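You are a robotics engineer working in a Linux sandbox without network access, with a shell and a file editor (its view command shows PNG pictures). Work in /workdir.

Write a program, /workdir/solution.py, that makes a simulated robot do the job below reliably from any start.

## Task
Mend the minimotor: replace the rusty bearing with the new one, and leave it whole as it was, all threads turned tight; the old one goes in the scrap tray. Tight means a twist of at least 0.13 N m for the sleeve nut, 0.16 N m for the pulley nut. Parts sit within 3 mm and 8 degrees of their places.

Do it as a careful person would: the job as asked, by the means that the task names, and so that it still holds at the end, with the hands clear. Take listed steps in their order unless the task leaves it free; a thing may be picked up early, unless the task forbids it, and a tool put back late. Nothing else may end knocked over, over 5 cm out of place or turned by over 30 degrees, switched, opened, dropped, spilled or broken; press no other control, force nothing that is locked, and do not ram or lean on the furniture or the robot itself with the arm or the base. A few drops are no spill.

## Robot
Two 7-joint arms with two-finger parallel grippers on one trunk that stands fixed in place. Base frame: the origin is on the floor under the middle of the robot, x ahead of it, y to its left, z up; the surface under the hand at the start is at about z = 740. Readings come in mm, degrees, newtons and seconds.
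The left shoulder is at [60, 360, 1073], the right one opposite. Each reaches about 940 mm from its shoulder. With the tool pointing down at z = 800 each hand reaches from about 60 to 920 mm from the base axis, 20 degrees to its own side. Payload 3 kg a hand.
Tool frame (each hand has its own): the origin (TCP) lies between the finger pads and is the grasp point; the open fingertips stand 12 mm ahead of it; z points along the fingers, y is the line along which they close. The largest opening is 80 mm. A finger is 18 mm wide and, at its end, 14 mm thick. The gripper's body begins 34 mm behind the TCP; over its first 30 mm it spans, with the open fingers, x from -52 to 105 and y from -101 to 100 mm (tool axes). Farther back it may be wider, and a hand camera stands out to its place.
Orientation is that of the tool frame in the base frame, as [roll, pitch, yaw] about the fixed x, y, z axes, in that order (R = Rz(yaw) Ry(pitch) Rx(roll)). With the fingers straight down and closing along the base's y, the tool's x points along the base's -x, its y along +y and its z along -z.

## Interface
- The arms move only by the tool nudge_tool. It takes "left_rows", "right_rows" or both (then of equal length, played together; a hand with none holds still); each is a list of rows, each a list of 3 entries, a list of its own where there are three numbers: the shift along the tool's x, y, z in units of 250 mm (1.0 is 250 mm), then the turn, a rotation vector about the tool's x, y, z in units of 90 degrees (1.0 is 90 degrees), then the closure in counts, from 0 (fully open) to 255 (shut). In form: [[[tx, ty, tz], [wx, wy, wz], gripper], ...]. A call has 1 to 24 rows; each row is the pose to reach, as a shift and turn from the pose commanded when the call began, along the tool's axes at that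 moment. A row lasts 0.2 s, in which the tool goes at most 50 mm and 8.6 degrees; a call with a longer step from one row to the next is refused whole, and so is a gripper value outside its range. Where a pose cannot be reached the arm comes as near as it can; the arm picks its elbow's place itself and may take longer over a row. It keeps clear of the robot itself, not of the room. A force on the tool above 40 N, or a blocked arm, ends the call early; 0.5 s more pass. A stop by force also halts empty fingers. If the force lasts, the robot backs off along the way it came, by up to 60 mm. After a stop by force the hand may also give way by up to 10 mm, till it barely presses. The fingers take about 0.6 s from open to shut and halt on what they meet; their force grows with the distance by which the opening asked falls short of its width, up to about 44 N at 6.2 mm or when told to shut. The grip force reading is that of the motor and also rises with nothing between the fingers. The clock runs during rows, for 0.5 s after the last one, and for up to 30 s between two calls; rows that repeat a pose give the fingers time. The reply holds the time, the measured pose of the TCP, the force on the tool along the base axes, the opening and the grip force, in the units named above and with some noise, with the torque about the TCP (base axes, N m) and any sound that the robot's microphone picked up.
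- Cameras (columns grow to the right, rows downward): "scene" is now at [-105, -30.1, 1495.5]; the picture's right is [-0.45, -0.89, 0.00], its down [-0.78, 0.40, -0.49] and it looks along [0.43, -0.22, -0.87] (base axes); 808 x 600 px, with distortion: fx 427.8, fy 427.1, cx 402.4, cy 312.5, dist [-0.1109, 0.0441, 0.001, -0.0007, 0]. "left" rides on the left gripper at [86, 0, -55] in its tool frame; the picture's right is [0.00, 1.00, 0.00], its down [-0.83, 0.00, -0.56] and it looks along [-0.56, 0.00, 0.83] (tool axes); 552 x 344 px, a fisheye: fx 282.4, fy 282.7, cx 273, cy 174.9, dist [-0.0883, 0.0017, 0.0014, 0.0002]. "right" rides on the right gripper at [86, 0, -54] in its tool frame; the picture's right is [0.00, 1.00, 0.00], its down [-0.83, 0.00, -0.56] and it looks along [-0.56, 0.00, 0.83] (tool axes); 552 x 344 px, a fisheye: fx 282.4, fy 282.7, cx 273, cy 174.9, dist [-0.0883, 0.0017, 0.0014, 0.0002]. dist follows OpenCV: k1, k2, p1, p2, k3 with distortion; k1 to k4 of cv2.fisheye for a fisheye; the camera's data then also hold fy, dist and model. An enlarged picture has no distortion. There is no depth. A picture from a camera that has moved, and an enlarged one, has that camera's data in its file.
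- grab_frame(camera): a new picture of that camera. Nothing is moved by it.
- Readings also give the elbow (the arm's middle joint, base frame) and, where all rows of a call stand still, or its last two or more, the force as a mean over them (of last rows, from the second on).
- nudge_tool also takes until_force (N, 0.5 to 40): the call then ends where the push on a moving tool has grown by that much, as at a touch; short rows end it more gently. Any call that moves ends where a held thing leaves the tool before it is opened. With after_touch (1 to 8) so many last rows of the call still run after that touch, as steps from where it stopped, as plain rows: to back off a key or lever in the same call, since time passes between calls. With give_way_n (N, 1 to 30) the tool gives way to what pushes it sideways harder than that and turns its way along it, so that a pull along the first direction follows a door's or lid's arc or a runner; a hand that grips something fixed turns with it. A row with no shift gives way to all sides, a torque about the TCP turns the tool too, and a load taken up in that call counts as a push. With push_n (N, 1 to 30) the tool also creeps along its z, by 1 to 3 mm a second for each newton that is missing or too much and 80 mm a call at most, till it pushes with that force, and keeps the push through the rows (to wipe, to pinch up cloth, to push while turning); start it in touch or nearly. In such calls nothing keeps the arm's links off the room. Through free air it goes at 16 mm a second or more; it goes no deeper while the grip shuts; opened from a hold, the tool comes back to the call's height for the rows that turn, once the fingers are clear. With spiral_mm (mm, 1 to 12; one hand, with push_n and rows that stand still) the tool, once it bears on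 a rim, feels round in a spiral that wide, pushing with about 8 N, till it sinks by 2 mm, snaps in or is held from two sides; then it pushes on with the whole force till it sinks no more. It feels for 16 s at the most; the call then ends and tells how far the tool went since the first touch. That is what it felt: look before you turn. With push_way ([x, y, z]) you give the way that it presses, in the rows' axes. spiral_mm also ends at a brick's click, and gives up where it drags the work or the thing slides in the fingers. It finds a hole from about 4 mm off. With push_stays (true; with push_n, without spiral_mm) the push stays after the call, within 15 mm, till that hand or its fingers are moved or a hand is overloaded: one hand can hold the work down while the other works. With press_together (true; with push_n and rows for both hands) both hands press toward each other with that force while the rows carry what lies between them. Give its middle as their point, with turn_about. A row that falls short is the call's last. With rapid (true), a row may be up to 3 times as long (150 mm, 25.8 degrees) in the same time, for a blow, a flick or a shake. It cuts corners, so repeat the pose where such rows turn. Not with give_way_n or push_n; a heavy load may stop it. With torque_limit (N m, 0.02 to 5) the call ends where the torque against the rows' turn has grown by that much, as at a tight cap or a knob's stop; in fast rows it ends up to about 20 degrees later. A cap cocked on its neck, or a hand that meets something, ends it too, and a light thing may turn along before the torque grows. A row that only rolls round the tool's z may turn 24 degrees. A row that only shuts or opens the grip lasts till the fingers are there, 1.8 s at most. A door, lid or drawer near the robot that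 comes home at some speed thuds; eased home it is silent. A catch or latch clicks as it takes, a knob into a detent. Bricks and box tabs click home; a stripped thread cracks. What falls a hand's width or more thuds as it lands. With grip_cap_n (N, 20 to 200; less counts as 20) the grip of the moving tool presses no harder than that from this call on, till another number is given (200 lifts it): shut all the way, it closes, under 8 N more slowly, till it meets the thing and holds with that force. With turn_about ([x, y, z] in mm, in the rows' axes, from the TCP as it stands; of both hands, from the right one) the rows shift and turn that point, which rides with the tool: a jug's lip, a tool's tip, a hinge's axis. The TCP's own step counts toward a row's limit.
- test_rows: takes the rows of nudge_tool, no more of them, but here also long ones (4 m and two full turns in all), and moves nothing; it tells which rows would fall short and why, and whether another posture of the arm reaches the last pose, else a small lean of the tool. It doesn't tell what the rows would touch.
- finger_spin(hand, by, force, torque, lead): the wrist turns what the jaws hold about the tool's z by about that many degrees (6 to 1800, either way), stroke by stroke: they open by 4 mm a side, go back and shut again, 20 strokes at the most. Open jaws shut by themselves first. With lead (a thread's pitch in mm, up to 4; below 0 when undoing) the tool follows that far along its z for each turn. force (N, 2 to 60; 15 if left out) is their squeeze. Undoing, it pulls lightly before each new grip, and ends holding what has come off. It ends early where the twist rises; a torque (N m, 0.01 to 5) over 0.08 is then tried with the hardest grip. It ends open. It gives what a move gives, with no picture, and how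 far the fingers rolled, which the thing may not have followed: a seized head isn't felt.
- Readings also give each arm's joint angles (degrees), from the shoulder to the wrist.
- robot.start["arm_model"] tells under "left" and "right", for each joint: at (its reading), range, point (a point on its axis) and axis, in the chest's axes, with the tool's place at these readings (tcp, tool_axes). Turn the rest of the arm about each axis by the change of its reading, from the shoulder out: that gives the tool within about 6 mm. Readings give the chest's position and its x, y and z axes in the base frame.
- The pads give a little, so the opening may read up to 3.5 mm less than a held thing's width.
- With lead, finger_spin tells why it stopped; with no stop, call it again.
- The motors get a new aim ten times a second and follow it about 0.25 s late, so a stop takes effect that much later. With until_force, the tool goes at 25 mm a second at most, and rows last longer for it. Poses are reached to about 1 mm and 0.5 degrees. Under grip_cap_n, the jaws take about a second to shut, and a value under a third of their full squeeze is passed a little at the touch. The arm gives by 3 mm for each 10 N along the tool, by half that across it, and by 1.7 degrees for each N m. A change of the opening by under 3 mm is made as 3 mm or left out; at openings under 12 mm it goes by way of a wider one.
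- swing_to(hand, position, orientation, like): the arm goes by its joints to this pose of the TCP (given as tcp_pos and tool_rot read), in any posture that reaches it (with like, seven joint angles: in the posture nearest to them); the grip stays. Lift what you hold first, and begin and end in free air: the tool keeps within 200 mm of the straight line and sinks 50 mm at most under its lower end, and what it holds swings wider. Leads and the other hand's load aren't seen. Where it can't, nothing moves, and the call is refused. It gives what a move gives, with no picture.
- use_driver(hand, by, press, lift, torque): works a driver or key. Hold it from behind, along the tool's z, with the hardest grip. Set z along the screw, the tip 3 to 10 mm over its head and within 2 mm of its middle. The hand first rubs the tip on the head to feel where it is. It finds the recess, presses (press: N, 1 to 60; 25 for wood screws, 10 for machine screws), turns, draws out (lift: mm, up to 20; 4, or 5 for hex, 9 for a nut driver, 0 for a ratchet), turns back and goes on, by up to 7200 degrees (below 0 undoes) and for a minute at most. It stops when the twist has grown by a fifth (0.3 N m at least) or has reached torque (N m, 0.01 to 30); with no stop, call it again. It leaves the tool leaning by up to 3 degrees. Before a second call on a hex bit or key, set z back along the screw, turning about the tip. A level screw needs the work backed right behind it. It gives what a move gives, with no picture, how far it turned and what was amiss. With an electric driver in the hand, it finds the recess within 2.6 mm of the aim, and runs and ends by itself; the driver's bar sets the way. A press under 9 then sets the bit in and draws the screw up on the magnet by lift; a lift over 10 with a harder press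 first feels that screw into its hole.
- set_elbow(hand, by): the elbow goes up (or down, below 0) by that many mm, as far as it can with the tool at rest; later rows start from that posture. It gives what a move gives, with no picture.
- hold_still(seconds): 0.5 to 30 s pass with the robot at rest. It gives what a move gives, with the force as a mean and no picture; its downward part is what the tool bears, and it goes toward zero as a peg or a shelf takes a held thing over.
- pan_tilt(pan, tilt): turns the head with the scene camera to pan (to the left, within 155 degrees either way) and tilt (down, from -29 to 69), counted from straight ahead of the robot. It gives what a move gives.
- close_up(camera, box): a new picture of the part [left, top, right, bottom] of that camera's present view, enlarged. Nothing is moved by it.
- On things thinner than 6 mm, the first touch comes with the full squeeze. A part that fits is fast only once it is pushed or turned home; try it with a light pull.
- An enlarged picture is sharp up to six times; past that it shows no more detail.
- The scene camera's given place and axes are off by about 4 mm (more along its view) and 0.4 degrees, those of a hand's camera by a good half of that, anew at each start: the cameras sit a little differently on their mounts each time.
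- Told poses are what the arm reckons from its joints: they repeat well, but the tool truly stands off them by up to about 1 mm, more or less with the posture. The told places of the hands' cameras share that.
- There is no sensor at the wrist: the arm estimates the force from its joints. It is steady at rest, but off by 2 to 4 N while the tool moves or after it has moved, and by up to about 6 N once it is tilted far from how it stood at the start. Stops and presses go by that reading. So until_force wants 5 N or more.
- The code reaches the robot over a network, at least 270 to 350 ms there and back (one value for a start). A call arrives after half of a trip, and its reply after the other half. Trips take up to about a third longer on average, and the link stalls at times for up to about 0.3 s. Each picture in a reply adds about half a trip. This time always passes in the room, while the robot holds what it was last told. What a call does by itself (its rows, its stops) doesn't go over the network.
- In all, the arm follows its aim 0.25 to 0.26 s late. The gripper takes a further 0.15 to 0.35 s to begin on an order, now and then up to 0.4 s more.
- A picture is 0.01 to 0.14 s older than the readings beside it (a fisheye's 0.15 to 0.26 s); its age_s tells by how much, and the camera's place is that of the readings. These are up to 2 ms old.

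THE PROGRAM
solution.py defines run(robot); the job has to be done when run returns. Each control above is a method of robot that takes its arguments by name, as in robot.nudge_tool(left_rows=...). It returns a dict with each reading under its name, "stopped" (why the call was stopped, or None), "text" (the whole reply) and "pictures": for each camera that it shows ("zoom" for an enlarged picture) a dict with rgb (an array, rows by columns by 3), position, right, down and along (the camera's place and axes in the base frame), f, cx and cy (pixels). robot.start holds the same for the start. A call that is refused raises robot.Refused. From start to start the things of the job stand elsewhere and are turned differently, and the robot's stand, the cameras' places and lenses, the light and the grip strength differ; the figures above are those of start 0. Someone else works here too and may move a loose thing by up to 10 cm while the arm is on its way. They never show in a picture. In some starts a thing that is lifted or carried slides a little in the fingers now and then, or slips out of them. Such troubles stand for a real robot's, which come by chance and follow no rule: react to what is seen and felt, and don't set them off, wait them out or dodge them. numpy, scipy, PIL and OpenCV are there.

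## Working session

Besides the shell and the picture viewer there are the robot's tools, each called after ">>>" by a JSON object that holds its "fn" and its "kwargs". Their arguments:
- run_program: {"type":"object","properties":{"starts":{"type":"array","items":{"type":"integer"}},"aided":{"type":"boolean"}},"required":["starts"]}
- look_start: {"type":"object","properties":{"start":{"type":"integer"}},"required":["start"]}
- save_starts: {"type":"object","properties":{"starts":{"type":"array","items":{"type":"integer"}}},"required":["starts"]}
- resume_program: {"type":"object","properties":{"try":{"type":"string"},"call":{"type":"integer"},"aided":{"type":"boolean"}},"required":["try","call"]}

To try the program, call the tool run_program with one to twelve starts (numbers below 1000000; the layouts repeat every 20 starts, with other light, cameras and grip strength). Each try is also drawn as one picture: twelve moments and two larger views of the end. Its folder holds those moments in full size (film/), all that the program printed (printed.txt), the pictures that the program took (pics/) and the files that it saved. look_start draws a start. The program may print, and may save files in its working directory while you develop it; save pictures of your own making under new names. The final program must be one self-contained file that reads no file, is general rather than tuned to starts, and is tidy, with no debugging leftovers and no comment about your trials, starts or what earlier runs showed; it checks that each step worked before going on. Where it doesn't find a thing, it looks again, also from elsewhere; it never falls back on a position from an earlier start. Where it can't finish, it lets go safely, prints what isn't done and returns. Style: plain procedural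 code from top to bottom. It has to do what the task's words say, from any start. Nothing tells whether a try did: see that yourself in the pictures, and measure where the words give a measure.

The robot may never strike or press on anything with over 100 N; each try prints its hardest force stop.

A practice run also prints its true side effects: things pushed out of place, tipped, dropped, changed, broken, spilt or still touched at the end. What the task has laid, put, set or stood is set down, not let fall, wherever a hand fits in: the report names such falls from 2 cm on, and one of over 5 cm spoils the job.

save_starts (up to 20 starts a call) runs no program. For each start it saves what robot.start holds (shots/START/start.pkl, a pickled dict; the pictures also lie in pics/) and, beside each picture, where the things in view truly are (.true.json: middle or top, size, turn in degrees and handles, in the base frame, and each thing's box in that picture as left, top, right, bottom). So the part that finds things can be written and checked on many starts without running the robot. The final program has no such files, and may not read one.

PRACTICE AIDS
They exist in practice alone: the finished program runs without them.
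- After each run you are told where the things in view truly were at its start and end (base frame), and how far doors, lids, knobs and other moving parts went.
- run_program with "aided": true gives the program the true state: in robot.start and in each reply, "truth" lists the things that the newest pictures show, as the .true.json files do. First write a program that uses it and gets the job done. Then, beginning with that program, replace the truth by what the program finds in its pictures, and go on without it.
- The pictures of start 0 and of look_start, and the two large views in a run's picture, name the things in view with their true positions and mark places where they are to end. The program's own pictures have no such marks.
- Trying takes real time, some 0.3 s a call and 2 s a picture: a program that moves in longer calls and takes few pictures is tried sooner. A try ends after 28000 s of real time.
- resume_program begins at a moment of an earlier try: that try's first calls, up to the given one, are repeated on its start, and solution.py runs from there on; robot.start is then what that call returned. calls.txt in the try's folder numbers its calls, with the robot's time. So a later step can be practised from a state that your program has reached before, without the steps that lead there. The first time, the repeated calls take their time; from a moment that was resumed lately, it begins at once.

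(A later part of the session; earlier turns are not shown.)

View /workdir/view/a.png

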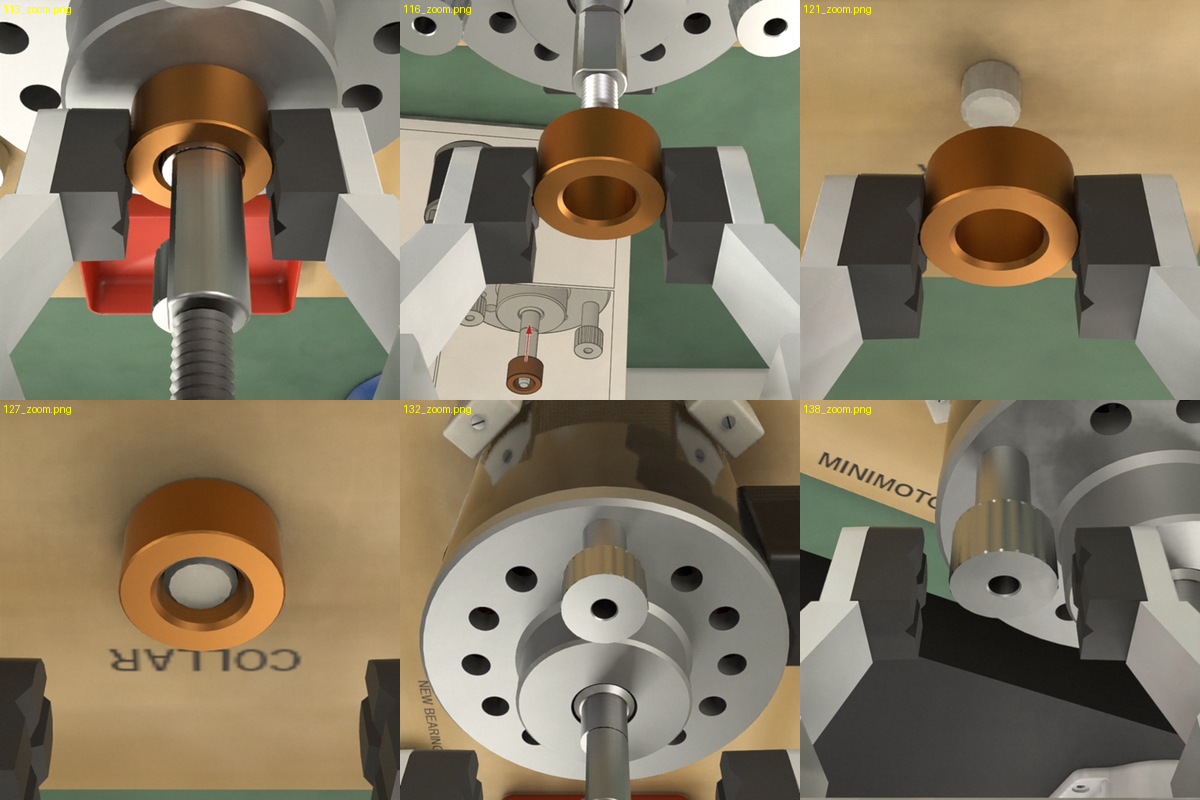

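```bash
cd /workdir && ls -R dev | head -50 && cat dev/lib0.py
```

```text
dev:
ba.py
cal0.pkl
cal1.pkl
cal4.pkl
cal6.pkl
lib0.py
mont.py
summ.py
u.py
vis.py
import numpy as np, cv2, json, pickle
from scipy.spatial.transform import Rotation as Rot
from PIL import Image

def rot_of(rpy): return Rot.from_euler('xyz', rpy, degrees=True).as_matrix()
def down(yaw=0.0, lean=0.0):
    return Rot.from_euler('z', yaw, degrees=True).as_matrix() @ Rot.from_euler('y', lean, degrees=True).as_matrix() @ np.diag([-1., 1., -1.])
def project(cam, P):
    P = np.atleast_2d(np.asarray(P, float))
    d = P - cam['position']
    X = np.stack([d @ cam['right'], d @ cam['down'], d @ cam['along']], -1)
    f, fy = cam['f'], cam.get('fy', cam['f'])
    x, y = X[:, 0] / X[:, 2], X[:, 1] / X[:, 2]
    if cam.get('model') == 'fisheye':
        r = np.hypot(X[:, 0], X[:, 1]); th = np.arctan2(r, X[:, 2]); k = cam['dist']
        td = th * (1 + k[0] * th**2 + k[1] * th**4 + k[2] * th**6 + k[3] * th**8)
        x, y = td * X[:, 0] / np.maximum(r, 1e-9), td * X[:, 1] / np.maximum(r, 1e-9)
    elif cam.get('dist') is not None:
        k1, k2, p1, p2, k3 = cam['dist']; r2 = x * x + y * y; s = 1 + k1 * r2 + k2 * r2**2 + k3 * r2**3
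        x, y = x * s + 2 * p1 * x * y + p2 * (r2 + 2 * x * x), y * s + p1 * (r2 + 2 * y * y) + 2 * p2 * x * y
    return np.stack([f * x + cam['cx'], fy * y + cam['cy']], -1)
S = {}
def note(r):
    S.update({k: v for k, v in r.items() if k != 'pictures'}); return r
def pose(h): return np.array(S[h + '_tcp_pos'], float), rot_of(S[h + '_tool_rot'])
CMD = {}
GRIP = {'left': 0, 'right': 0}
def sync(h): CMD[h] = pose(h)
def move(robot, h, p, R=None, step=40, free=True, **kw):
    if h not in CMD: sync(h)
    for _ in range(3):
        p0, R0 = CMD[h]
        R1 = R0 if R is None else R
        d = R0.T @ (np.asarray(p, float) - p0); w = Rot.from_matrix(R0.T @ R1).as_rotvec(degrees=True)
        n = max(1, int(np.ceil(np.linalg.norm(d) / step)), int(np.ceil(np.linalg.norm(w) / 8)))
        m = min(n, 24)
        rows = [[(d * (i + 1) / n / 250).tolist(), (w * (i + 1) / n / 90).tolist(), GRIP[h]] for i in range(m)]
        r = note(robot.nudge_tool(**{h + '_rows': rows}, **kw))
        CMD[h] = (p0 + R0 @ d * m / n, R0 @ Rot.from_rotvec(w * m / n, degrees=True).as_matrix())
        if r['stopped'] or 'push_n' in kw or 'give_way_n' in kw: sync(h); return r
        if free:
            pm, Rm = pose(h); pc, Rc = CMD[h]
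            CMD[h] = (pc + 0.3 * (pm - pc), Rc @ Rot.from_rotvec(0.3 * Rot.from_matrix(Rc.T @ Rm).as_rotvec()).as_matrix())
        if n == m: return r
def spin(robot, h, **kw):
    r = note(robot.finger_spin(hand=h, **kw)); sync(h); short(r, h, 'spin %s' % kw); return r
def zoom_at(robot, camname, cam, P, half):
    u, v = project(cam, P)[0]
    return robot.close_up(camera=camname, box=[int(u - half), int(v - half*0.75), int(u + half), int(v + half*0.75)])
def short(r, h, tag=''):
    keep = [l for l in r['text'].split('\n') if not l.startswith(('left_','right_','chest','head','clock','left joints','right joints'))] + [l[l.index(':'):] for l in r['text'].split('\n') if l.startswith(h+' joints')]
    print(tag, 't', r.get('clock'), r.get(h+'_tcp_pos'), r.get(h+'_tool_rot'), 'F', r.get(h+'_ft_force'), 'M', r.get(h+'_moment'), 'w', r.get(h+'_width'), 'g', r.get(h+'_grip_force'), 'stop', r['stopped'], keep, list(r['pictures']))
def grip(robot, h, width, **kw):
    GRIP[h] = int(round(np.clip(255 * (1 - width / 80), 0, 255)))
    return note(robot.nudge_tool(**{h + '_rows': [[[0,0,0],[0,0,0],GRIP[h]]]}, **kw))
def goto(robot, h, p, R=None, **kw):
    move(robot, h, p, R, **kw)
    return move(robot, h, p, R)
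def truth(robot, cam='scene', names=None):
    r = robot.grab_frame(camera=cam)
    for t in r.get('truth', []):
        if t['name'] not in ('minimotor leaflet','bearing kit board','rebuild scrap'):
            print('    ', t['name'], t.get('centre'), t.get('size'), t.get('yaw'), t.get('tilt'), t.get('foot_top_z'), {k:v for k,v in t.items() if k not in ('box','name','centre','size','yaw','tilt','foot_top_z')} or '') if names is None or any(n in t['name'] for n in names) else None
    return r
def look(robot, h, P, half=60):
    r = robot.grab_frame(camera=h)
    u, v = project(r['pictures'][h], P)[0]
    H, W = r['pictures'][h]['rgb'].shape[:2]
    u = np.clip(u, half, W - half); v = np.clip(v, half, H - half)
    return robot.close_up(camera=h, box=[int(u - half), int(v - half), int(u + half), int(v + half)])
YAW = {'left': 0.0, 'right': 0.0}
def cnt(w): return int(round(np.clip(255 * (1 - w / 80), 0, 255)))
def turn_to(robot, h, yaw):
    d = yaw - YAW[h]; n = int(np.ceil(abs(d) / 24))
    if n == 0: return
    r = note(robot.nudge_tool(**{h + '_rows': [[[0,0,0],[0,0,-d*(i+1)/n/90],GRIP[h]] for i in range(n)]}))
    CMD[h] = (CMD[h][0], CMD[h][1] @ Rot.from_euler('z', -d, degrees=True).as_matrix()); YAW[h] = yaw
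    return r
def go(robot, h, p, **kw): return move(robot, h, p, down(YAW[h]), **kw)
def strokes(robot, h, n, arc, pitch, wide, back_last=True, **kw):
    """arc>0 undoes"""
    rows = []; dz = 0.0; k = int(np.ceil(abs(arc) / 24)); a = 0
    for s in range(n):
        rows.append([[0,0,-dz/250],[0,0,0],255])
        for i in range(k):
            dz += pitch * arc / 360 / k
            rows.append([[0,0,-dz/250],[0,0,-arc*(i+1)/k/90],255])
        a = arc
        if back_last or s < n - 1:
            rows.append([[0,0,-dz/250],[0,0,-arc/90],cnt(wide)])
            for i in range(k): rows.append([[0,0,-dz/250],[0,0,-arc*(k-1-i)/k/90],cnt(wide)])
            a = 0
    r = note(robot.nudge_tool(**{h + '_rows': rows}, **kw)); GRIP[h] = rows[-1][2]
    CMD[h] = (CMD[h][0] + [0,0,dz], CMD[h][1] @ Rot.from_euler('z', -a, degrees=True).as_matrix()); YAW[h] += a
    short(r, h, 'strokes')
    if r['stopped']: sync(h)
    return r
def hcam(h):
    p, R = pose(h)
    return dict(position=p + R @ [86,0,-55], right=R[:,1], down=R @ [-0.8272,0,-0.5618], along=R @ [-0.5618,0,0.8272], f=282.4, fy=282.7, cx=273, cy=174.9, dist=[-0.0883,0.0017,0.0014,0.0002], model='fisheye')
def snap(robot, h, P, half=60, tag=''):
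    u, v = project(hcam(h), P)[0]
    u = np.clip(u, half, 552 - half); v = np.clip(v, half, 344 - half)
    r = robot.close_up(camera=h, box=[int(u - half), int(v - half), int(u + half), int(v + half)])
    z = dict(r['pictures']['zoom']); z['tcp'], z['R'] = pose(h); z['truth'] = r.get('truth'); z['width'] = S[h + '_width']
    pickle.dump(z, open(f'{tag}.pkl', 'wb')); return r
def find(robot, name):
    return [t for t in robot.start['truth'] if t['name'] == name]
import sys
def begin(robot):
    sys.stdout = open('log.txt', 'w', buffering=1)
    note(robot.start)
    if 'left_tcp_pos' not in S: note(robot.hold_still(seconds=0.5))
    for h in ('left', 'right'):
        sync(h); y = S[h + '_tool_rot'][2] - 180
        YAW[h] = (y + 255) % 360 - 255
        GRIP[h] = 255 if S[h + '_grip_force'] > 10 else cnt(S[h + '_width'])
def up(robot, h, dz, step=10, **kw):
    r = move(robot, h, CMD[h][0] + [0,0,dz], step=step, **kw); short(r, h, f'up {dz}'); return r
```

```bash
cd /workdir && cat dev/vis.py dev/ba.py dev/u.py dev/mont.py; tail -60 solution.py; nproc; free -g
```

```text
import sys; sys.path.insert(0,'/workdir/dev')
from u import *
from scipy.optimize import least_squares
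from scipy.ndimage import map_coordinates
def rim(r, z, n=48, at=(0,0)):
    a = np.arange(n) * 2 * np.pi / n
    c, s, o = np.cos(a), np.sin(a), np.zeros(n)
    return np.stack([np.stack([at[0] + r * c, at[1] + r * s, o + z], -1), np.stack([-s, c, o], -1)], 1)
def gradients(pic, blur=1.2):
    key = ('grad', blur)
    if key not in pic:
        im = cv2.GaussianBlur(np.log(pic['rgb'].astype(np.float32) + 25), (0, 0), blur)
        gx, gy = cv2.Sobel(im, cv2.CV_32F, 1, 0) * blur / 8, cv2.Sobel(im, cv2.CV_32F, 0, 1) * blur / 8
        pic[key] = np.dstack([(gx * gx).mean(2), (gx * gy).mean(2), (gy * gy).mean(2)])
    return pic[key]
def sample(im, uv):
    sh = uv.shape[:-1]; uv = uv.reshape(-1, 2)
    return np.stack([map_coordinates(im[..., k], [uv[:, 1], uv[:, 0]], order=1) for k in range(im.shape[2])], -1).reshape(sh + (-1,))
def normals(pic, E):
    uv = project(pic, E[:, 0]); t = project(pic, E[:, 0] + 0.05 * E[:, 1]) - uv
    t /= np.linalg.norm(t, axis=1, keepdims=True) + 1e-12
    return uv, np.stack([t[:, 1], -t[:, 0]], -1)
def strength(G, n):
    across = G[..., 0] * n[..., 0]**2 + 2 * G[..., 1] * n[..., 0] * n[..., 1] + G[..., 2] * n[..., 1]**2
    return across, G[..., 0] + G[..., 2] - across
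def sweep(pic, E, shifts, blur=2.0):
    _, n = normals(pic, E)
    uv = project(pic, (E[None, :, 0] + shifts[:, None]).reshape(-1, 3)).reshape(len(shifts), -1, 2)
    a, b = strength(sample(gradients(pic, blur), uv), n[None])
    m = np.sqrt(a + b + 1e-12)
    return ((a - 3 * b).clip(0) / (a + b + 1e-12) * m / (m + 0.04)).mean(1)
def edges(pic, E, reach):
    uv, n = normals(pic, E)
    s = np.arange(-reach, reach + .01, .5)
    a, b = strength(sample(gradients(pic), uv[:, None] + s[None, :, None] * n[:, None]), n[:, None])
    e = np.sqrt((a - 3 * b).clip(0))
    pk = (e[:, 1:-1] >= e[:, :-2]) & (e[:, 1:-1] > e[:, 2:])
    k = (pk * e[:, 1:-1] * np.exp(-.5 * (s[1:-1] / reach)**2 * 2)).argmax(1) + 1
    i = np.arange(len(uv)); l, c, r = e[i, k - 1], e[i, k], e[i, k + 1]
    ok = pk[i, k - 1] & (c > 0.008)
    off = s[k] + .25 * (l - r) / np.minimum(l - 2 * c + r, -1e-9) * ok
    return uv + off[:, None] * n, n, ok * c / (c + 0.03)
def grid(half, step):
    g = np.arange(-half, half + 1e-6, step); X, Y = np.meshgrid(g, g)
    return np.stack([X.ravel(), Y.ravel(), 0 * X.ravel()], -1)
def shift(E, p): E = E.copy(); E[:, 0] += p; return E
def circle(pic, P, r, search=4, step=.3, free=True):
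    E = rim(r, 0); sh = grid(search, step) + P
    sc = sweep(pic, shift(E, P), sh - P); p = np.r_[sh[sc.argmax()][:2], r]
    for reach in (5, 3):
        uv, n, w = edges(pic, shift(rim(p[2], 0), [p[0], p[1], P[2]]), reach)
        f = lambda q: w * ((project(pic, rim(q[2] if free else r, 0)[:, 0] + [q[0], q[1], P[2]]) - uv) * n).sum(1)
        p = least_squares(f, p, loss='cauchy', f_scale=.5).x
    return p, sc.max(), ((np.abs(f(p)) < .7 * w) & (w > 0)).mean()
def draw(pic, E, col=(255,0,0), im=None):
    im = pic['rgb'].copy() if im is None else im
    for u, v in project(pic, E[:, 0]): cv2.circle(im, (int(round(u*8)), int(round(v*8))), 6, col, -1, cv2.LINE_AA, 3)
    return im
def fixed(pic, d):
    A = np.stack([pic['right'], pic['down'], pic['along']], 1)
    B = A @ Rot.from_rotvec(d[3:6], degrees=True).as_matrix()
    q = dict(pic); q.update(position=pic['position'] + A @ d[:3], right=B[:, 0], down=B[:, 1], along=B[:, 2]); return q
def placed(E, p, yaw=0):
    return shift(E @ Rot.from_euler('z', yaw, degrees=True).as_matrix().T, p)
def adjust(scene, x, sigma, reaches=(6, 3, 3), x0=None):
    """scene(x) -> [(pic, edges)]"""
    x = np.array(x, float); x0 = x.copy() if x0 is None else x0; sigma = np.array(sigma, float)
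    for reach in reaches:
        seen = [edges(p, E, reach) for p, E in scene(x)]
        uv, n, w = (np.concatenate(k) for k in zip(*seen))
        miss = lambda x: ((np.concatenate([project(p, E[:, 0]) for p, E in scene(x)]) - uv) * n).sum(1)
        r = miss(x)
        J = np.stack([(miss(x + 0.01 * e) - r) / 0.01 for e in np.eye(len(x))], 1)
        dx = np.zeros(len(x))
        for scale in (reach / 2, reach / 4, .7, .5, .5):
            k = w / (1 + ((r + J @ dx) / scale)**2) / 4
            dx = -np.linalg.solve(J.T @ (J * k[:, None]) + np.diag(sigma**-2.), J.T @ (k * r) + (x - x0) / sigma**2)
        x = x + dx
    r = r + J @ dx
    return x, np.mean((np.abs(r) < .8) & (w > 0))
def outline(shape, eye):
    """shape: closed (r,z) polygon; eye in part frame."""
    shape = np.array(shape, float)
    E = [rim(r, z, int(np.clip(6 * r, 20, 72))) for r, z in shape if r > 0]
    d, a = np.hypot(*eye[:2]), np.arctan2(eye[1], eye[0])
    for (r0, z0), (r1, z1) in zip(shape, shape[1:]):
        if r0 == r1 and z1 > z0 + 2 and d > r0 > 0:
            for b in a + np.arccos(r0 / d) * np.array([-1, 1]):
                E.append([[[r0 * np.cos(b), r0 * np.sin(b), z], [0, 0, 1]] for z in np.arange(z0 + .5, z1, 1.)])
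    E = np.concatenate(E)
    k = 10; lo = shape[:, 1].min() - 1
    cut = np.zeros((int((np.ptp(shape[:, 1]) + 2) * k), int((shape[:, 0].max() + 1) * k)), np.uint8)
    cv2.fillPoly(cut, [np.round((shape - [0, lo]) * k).astype(np.int32)], 1)
    cut = cv2.erode(cut, np.ones((3, 3), np.uint8))
    ray = eye - E[:, 0]; ray /= np.linalg.norm(ray, axis=1, keepdims=True)
    Q = E[:, None, 0] + ray[:, None] * np.arange(.3, 70, .5)[None, :, None]
    i = np.clip((Q[..., 2] - lo) * k, 0, cut.shape[0] - 1).astype(int); j = np.clip(np.hypot(Q[..., 0], Q[..., 1]) * k, 0, cut.shape[1] - 1).astype(int)
    return E[~cut[i, j].any(1)]
def locate(pics, shape, p, search=4, zs=(0,), sig=(5,5,.5)):
    p = np.array(p, float)
    Es = [outline(shape, c['position'] - p) for c in pics]
    for c in pics: gradients(c); gradients(c, 2.0)
    sh = np.concatenate([grid(search, .3) + [0,0,z] for z in zs]); sc = sum(sweep(c, shift(E, p), sh) for c, E in zip(pics, Es))
    p1 = p + sh[sc.argmax()]
    x, g = adjust(lambda q: [(c, shift(E, q)) for c, E in zip(pics, Es)], p1, sig, (4, 3), np.r_[p1[:2], p[2]])
    return x, sc.max() / len(pics), g, [shift(E, x) for E in Es]
def peg(r, h): return [(0,0),(r,0),(r,h-1),(r-1,h),(0,h)]
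from vis import *
VENTS = np.concatenate([rim(4.3, 869, 16, (s * 39.05 * np.cos(a), 39.05 * np.sin(a))) for s in (1, -1) for a in np.radians(27) * np.arange(-2, 3)])
WHOLE = np.concatenate([VENTS, rim(13.8, 938.5, 64)] + [rim(9.77, 901, 24, (0, s * 45)) for s in (1, -1)])
def calibrate(pics, M):
    for p in pics: gradients(p); gradients(p, 2.0)
    E = WHOLE; fits = []
    for p in pics:
        sh = np.concatenate([grid(7, .4) + [0,0,z] for z in (-3,0,3)]); sc = sweep(p, placed(E, M), sh)
        q, g = adjust(lambda q: [(p, placed(E, q[:3], q[3]))], np.r_[M + sh[sc.argmax()], 0], [5,5,5,5], (8,4,3))
        fits.append(project(p, placed(E, q[:3], q[3])[::8, 0]))
    sig = np.r_[2.5,2.5,2.5,.25,.25,.25,50,50,1,10]; x0 = np.r_[np.zeros(6), M, 0]
    x = least_squares(lambda x: np.concatenate([(project(fixed(p, x), placed(E, x[6:9], x[9])[::8, 0]) - f).ravel() / 3 for p, f in zip(pics, fits)] + [(x - x0) / sig]), x0).x
    return adjust(lambda x: [(fixed(p, x), placed(E, x[6:9], x[9])) for p in pics], x, sig, (4, 3), x0)
if __name__ == '__main__':
    np.set_printoptions(precision=2, suppress=True, linewidth=200)
    ims=[]
    for s in (0, 1, 4, 6):
        L = lambda n: pickle.load(open(f'runs/011_start{s}/{n}.pkl', 'rb'))
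        pics = [L(f'cal{k}') for k in range(6)]
        M = np.array([t for t in pics[0]['truth'] if t['name'] == 'pulley nut'][0]['centre'][:2] + [0.])
        x, g = calibrate(pics, M)
        print(s, x[:6], x[6:9] - M, x[9], g)
        pickle.dump(x, open(f'dev/cal{s}.pkl', 'wb'))
        row=[]
        for k,(pg,r,h) in enumerate([((-92,130),2.3,769),((-92,182),2.3,769),((-98,240),3.4,766),((60,280),5.4,766)]):
            ps=[fixed(L(f'peg{k}{c}'),x) for c in ('a' if k==0 else 'ab')]
            for p in ps: row.append(ortho(p,M[:2]+pg,757,15,7))
        ims.append(np.hstack(row))
    Image.fromarray(np.vstack(ims)).save('view/a.png')
import sys; sys.path.insert(0,'/workdir/dev')
from lib0 import *
def load(p):
    p=p.replace('.png',''); c=json.load(open(p+'.json'))
    c={k:(np.array(v) if isinstance(v,list) else v) for k,v in c.items()}
    c['rgb']=np.array(Image.open(p+'.png').convert('RGB')); return c
def ortho(cam,c,z,half,s):
    hx,hy=(half,half) if np.isscalar(half) else half
    gx=np.arange(-hx,hx+1e-6,1/s); gy=np.arange(-hy,hy+1e-6,1/s)
    Y,X=np.meshgrid(-gy,-gx)
    P=np.stack([X+c[0],Y+c[1],np.full_like(X,z)],-1)
    uv=project(cam,P.reshape(-1,3)).reshape(X.shape+(2,)).astype(np.float32)
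    return cv2.remap(cam['rgb'],uv[...,0],uv[...,1],cv2.INTER_LINEAR)
import sys,glob,math
from PIL import Image, ImageDraw
# usage: mont.py out cols size files...
out,cols,size=sys.argv[1],int(sys.argv[2]),int(sys.argv[3]); fs=sys.argv[4:]
ims=[Image.open(f).convert('RGB') for f in fs]
ims=[i.resize((size,int(i.height*size/i.width)),Image.LANCZOS) for i in ims]
h=max(i.height for i in ims); rows=math.ceil(len(ims)/cols)
W=Image.new('RGB',(cols*size,rows*h))
for j,(im,f) in enumerate(zip(ims,fs)):
    ImageDraw.Draw(im).text((3,3),f.split('/')[-1],fill=(255,255,0)); W.paste(im,((j%cols)*size,(j//cols)*h))
W.save(out)
    CMD[h] = (CMD[h][0], CMD[h][1] @ Rot.from_euler('z', -d, degrees=True).as_matrix()); YAW[h] = yaw
    return r
def go(robot, h, p, **kw): return move(robot, h, p, down(YAW[h]), **kw)
def strokes(robot, h, n, arc, pitch, wide, back_last=True, **kw):
    """arc>0 undoes"""
    rows = []; dz = 0.0; k = int(np.ceil(abs(arc) / 24)); a = 0
    for s in range(n):
        rows.append([[0,0,-dz/250],[0,0,0],255])
        for i in range(k):
            dz += pitch * arc / 360 / k
            rows.append([[0,0,-dz/250],[0,0,-arc*(i+1)/k/90],255])
        a = arc
        if back_last or s < n - 1:
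            rows.append([[0,0,-dz/250],[0,0,-arc/90],cnt(wide)])
            for i in range(k): rows.append([[0,0,-dz/250],[0,0,-arc*(k-1-i)/k/90],cnt(wide)])
            a = 0
    r = note(robot.nudge_tool(**{h + '_rows': rows}, **kw)); GRIP[h] = rows[-1][2]
    CMD[h] = (CMD[h][0] + [0,0,dz], CMD[h][1] @ Rot.from_euler('z', -a, degrees=True).as_matrix()); YAW[h] += a
    short(r, h, 'strokes')
    if r['stopped']: sync(h)
    return r
def hcam(h):
    p, R = pose(h)
    return dict(position=p + R @ [86,0,-55], right=R[:,1], down=R @ [-0.8272,0,-0.5618], along=R @ [-0.5618,0,0.8272], f=282.4, fy=282.7, cx=273, cy=174.9, dist=[-0.0883,0.0017,0.0014,0.0002], model='fisheye')
def snap(robot, h, P, half=60, tag=''):
    u, v = project(hcam(h), P)[0]
    u = np.clip(u, half, 552 - half); v = np.clip(v, half, 344 - half)
    r = robot.close_up(camera=h, box=[int(u - half), int(v - half), int(u + half), int(v + half)])
    z = dict(r['pictures']['zoom']); z['tcp'], z['R'] = pose(h); z['truth'] = r.get('truth'); z['width'] = S[h + '_width']
    pickle.dump(z, open(f'{tag}.pkl', 'wb')); return r
def find(robot, name):
    return [t for t in robot.start['truth'] if t['name'] == name]
import sys
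def begin(robot):
    sys.stdout = open('log.txt', 'w', buffering=1)
    note(robot.start)
    if 'left_tcp_pos' not in S: note(robot.hold_still(seconds=0.5))
    for h in ('left', 'right'):
        sync(h); y = S[h + '_tool_rot'][2] - 180
        YAW[h] = (y + 255) % 360 - 255
        GRIP[h] = 255 if S[h + '_grip_force'] > 10 else cnt(S[h + '_width'])
def up(robot, h, dz, step=10, **kw):
    r = move(robot, h, CMD[h][0] + [0,0,dz], step=step, **kw); short(r, h, f'up {dz}'); return r

def run(robot):
    begin(robot); h='left'
    M = np.array([453.5,-4.75,0]); at = lambda x,y,z: M + [x,y,z]
    short(grip(robot,h,36),h)
    go(robot,h,at(0,0,915)); up(robot,h,-11,step=3,until_force=8); short(grip(robot,h,0),h); snap(robot,h,pose(h)[0]-[0,0,8],70,'held_collar0')
    up(robot,h,55,step=5); turn_to(robot,h,0); snap(robot,h,pose(h)[0]-[0,0,15],80,'held_collar'); truth(robot,h,['collar'])
    go(robot,h,at(60,280,960)); go(robot,h,at(60,280,800)); snap(robot,h,pose(h)[0]-[0,0,20],70,'held_collar_peg')
    go(robot,h,at(60,280,786)); up(robot,h,-14,step=3,until_force=6)
    short(grip(robot,h,40),h); up(robot,h,25); snap(robot,h,at(60,280,765),60,'collar_parked'); truth(robot,h,['collar'])
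    go(robot,h,at(60,280,960)); go(robot,h,at(0,45,960)); turn_to(robot,h,-90); snap(robot,h,at(0,45,895),80,'sleeve_on')
    turn_to(robot,h,-150); grip(robot,h,29)
    go(robot,h,at(0,45,915)); up(robot,h,-10.5,step=3,until_force=8); snap(robot,h,at(0,45,895),80,'sleeve_on2')
    for i in range(3):
        strokes(robot,h,2,120,0.9,29); truth(robot,h,['sleeve'])
    for i in range(6):
        strokes(robot,h,2,120,0.9,29); truth(robot,h,['sleeve'])
2
               total        used        free      shared  buff/cache   available
Mem:               3           0           3           0           0           3
Swap:              0           0           0
```

View /workdir/start0/pics/000_scene.png

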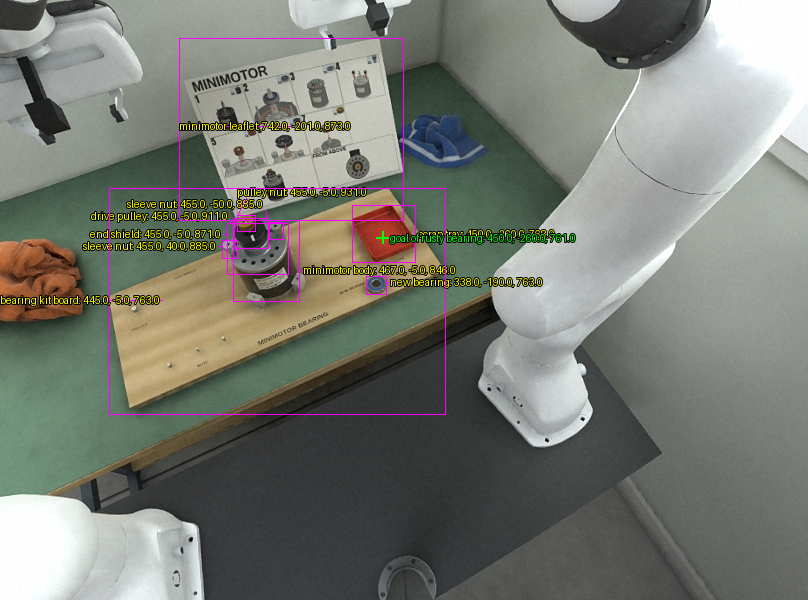

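```bash
cd /workdir && ls runs; tail -30 runs/013_start0/log.txt | cut -c1-300; tail -5 runs/013_start0/calls.txt | cut -c1-200; cat dev/summ.py
```

```text
002_start0
003_start0
004_start0
005_start0
006_start0
007_start0
008_start0
009_start0
009_start1
009_start2
009_start3
010_start0
011_start0
011_start1
011_start4
011_start6
012_start0
013_start0
up 25 t 167.5 [512.8, 275.9, 799.1] [-179.9, 0.0, 179.9] F [1.1, -0.3, 0.6] M [-0.01, 0.06, -0.03] w 39.8 g 0.1 stop None ['stops so far: 1, the hardest at 40 N', ': [260.0, -150.0]'] []
     shaft collar [514.0, 275.0, 763.0] [24.0, 24.0, 12.0] -2.0 0 [757.0, 769.0] 
up -10.5 t 181.0 [453.5, 40.3, 904.1] [-180.0, -0.1, 30.0] F [1.1, -1.0, 3.9] M [0.04, 0.19, -0.05] w 28.9 g 0.1 stop None ['stops so far: 1, the hardest at 40 N', ': [100.0, -230.0]'] []
strokes t 188.9 [453.8, 40.6, 904.6] [-179.9, 0.0, 29.5] F [1.8, 0.5, 0.8] M [-0.08, 0.1, -0.04] w 28.9 g 0.0 stop None ['stops so far: 1, the hardest at 40 N', ': [100.0, -230.0]'] []
     sleeve nut [455.0, 40.0, 885.0] [20.0, 20.0, 32.0] 151.0 0 [869.0, 901.0] 
     sleeve nut [455.0, -50.0, 885.0] [20.0, 20.0, 32.0] -90.0 0 [869.0, 901.0] 
strokes t 197.0 [453.7, 40.4, 904.9] [-179.8, 0.0, 29.7] F [0.8, -0.2, 1.3] M [0.04, 0.0, -0.1] w 28.9 g 0.0 stop None ['stops so far: 1, the hardest at 40 N', ': [100.0, -230.0]'] []
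     sleeve nut [455.0, 41.0, 886.0] [20.0, 20.0, 32.0] 33.0 0 [870.0, 902.0] 
     sleeve nut [455.0, -49.0, 885.0] [20.0, 20.0, 32.0] -90.0 0 [869.0, 901.0] 
strokes t 205.2 [453.5, 40.4, 905.4] [-179.9, 0.1, 29.7] F [-0.2, -0.3, 2.4] M [0.0, 0.04, 0.12] w 28.9 g 0.1 stop None ['stops so far: 1, the hardest at 40 N', ': [100.0, -230.0]'] []
     sleeve nut [455.0, 41.0, 887.0] [20.0, 20.0, 32.0] -85.0 0 [871.0, 903.0] 
     sleeve nut [455.0, -49.0, 885.0] [20.0, 20.0, 32.0] -90.0 0 [869.0, 901.0] 
strokes t 212.8 [453.6, 40.4, 906.6] [-179.9, -0.1, 29.6] F [1.1, -0.5, 2.0] M [0.04, 0.09, -0.05] w 28.9 g 0.0 stop None ['stops so far: 1, the hardest at 40 N', ': [100.0, -230.0]'] []
     sleeve nut [455.0, 41.0, 887.0] [20.0, 20.0, 32.0] 154.0 0 [871.0, 903.0] 
     sleeve nut [455.0, -49.0, 885.0] [20.0, 20.0, 32.0] -90.0 0 [869.0, 901.0] 
strokes t 220.7 [453.4, 40.1, 906.9] [-179.9, 0.1, 29.4] F [0.6, 0.8, 2.5] M [-0.12, 0.04, 0.04] w 28.8 g 0.1 stop None ['stops so far: 1, the hardest at 40 N', ': [100.0, -230.0]'] []
     sleeve nut [455.0, 41.0, 888.0] [20.0, 20.0, 32.0] 36.0 0 [872.0, 904.0] 
     sleeve nut [455.0, -49.0, 885.0] [20.0, 20.0, 32.0] -90.0 0 [869.0, 901.0] 
strokes t 229.1 [453.4, 40.2, 907.7] [-179.8, 0.0, 29.4] F [1.0, 0.8, 2.2] M [-0.21, 0.01, -0.03] w 28.7 g 0.1 stop None ['stops so far: 1, the hardest at 40 N', ': [100.0, -230.0]'] []
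     sleeve nut [455.0, 41.0, 888.0] [20.0, 20.0, 32.0] -82.0 0 [872.0, 904.0] 
     sleeve nut [455.0, -49.0, 885.0] [20.0, 20.0, 32.0] -89.0 0 [869.0, 901.0] 
strokes t 237.2 [453.7, 40.5, 908.5] [-179.9, -0.1, 29.7] F [1.7, -1.0, 1.5] M [0.09, 0.08, -0.07] w 28.6 g 0.1 stop None ['stops so far: 1, the hardest at 40 N', ': [100.0, -230.0]'] []
     sleeve nut [455.0, 41.0, 889.0] [20.0, 20.0, 32.0] 160.0 0 [873.0, 905.0] 
     sleeve nut [455.0, -49.0, 885.0] [20.0, 20.0, 32.0] -89.0 0 [869.0, 901.0] 
strokes t 246.1 [453.5, 40.3, 908.5] [-179.7, -0.2, 29.3] F [0.0, 0.6, 2.2] M [-0.16, 0.01, -0.1] w 28.7 g 0.0 stop None ['stops so far: 1, the hardest at 40 N', ': [100.0, -230.0]'] []
     sleeve nut [455.0, 41.0, 889.0] [20.0, 20.0, 32.0] 42.0 0 [873.0, 905.0] 
     sleeve nut [455.0, -49.0, 885.0] [20.0, 20.0, 32.0] -89.0 0 [869.0, 901.0] 
strokes t 254.5 [453.4, 39.9, 909.9] [-179.9, 0.2, 29.6] F [1.8, 1.1, 2.1] M [-0.17, 0.13, -0.09] w 28.6 g 0.1 stop None ['stops so far: 1, the hardest at 40 N', ': [100.0, -230.0]'] []
     sleeve nut [454.0, 41.0, 890.0] [20.0, 20.0, 32.0] -77.0 0 [874.0, 906.0] 
     sleeve nut [455.0, -49.0, 885.0] [20.0, 20.0, 32.0] -89.0 0 [869.0, 901.0] 
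124 237.7 s grab_frame
125 246.1 s nudge_tool
126 246.4 s grab_frame
127 254.5 s nudge_tool
128 254.9 s grab_frame
import json,pickle
for i in range(20):
    T={}
    for c in ['scene','left','right']:
        t=json.load(open(f'shots/{i}/pics/000_{c}.true.json'))
        for x in t['things']: T.setdefault(x['name'],x)
    s=pickle.load(open(f'shots/{i}/start.pkl','rb'))
    g=lambda n:(T[n].get('centre',T[n].get('top'))[:2],T[n]['yaw']) if n in T else None
    print(i,'M',g('end shield'),'B',g('bearing kit board'),'N',g('new bearing'),'T',g('rebuild scrap'),'L',g('minimotor leaflet'),[n for n in T if n not in('end shield','bearing kit board','new bearing','rebuild scrap','minimotor leaflet','drive pulley','sleeve nut','pulley nut','minimotor body','scrap tray')])
    print('    ',s['left_tcp_pos'],s['right_tcp_pos'],s['head pan, tilt'],s['chest position'],s['pictures']['scene']['position'],s['pictures']['scene']['f'],s['pictures']['scene']['rgb'].shape,s['pictures']['left']['f'],s['pictures']['left']['rgb'].shape)
```

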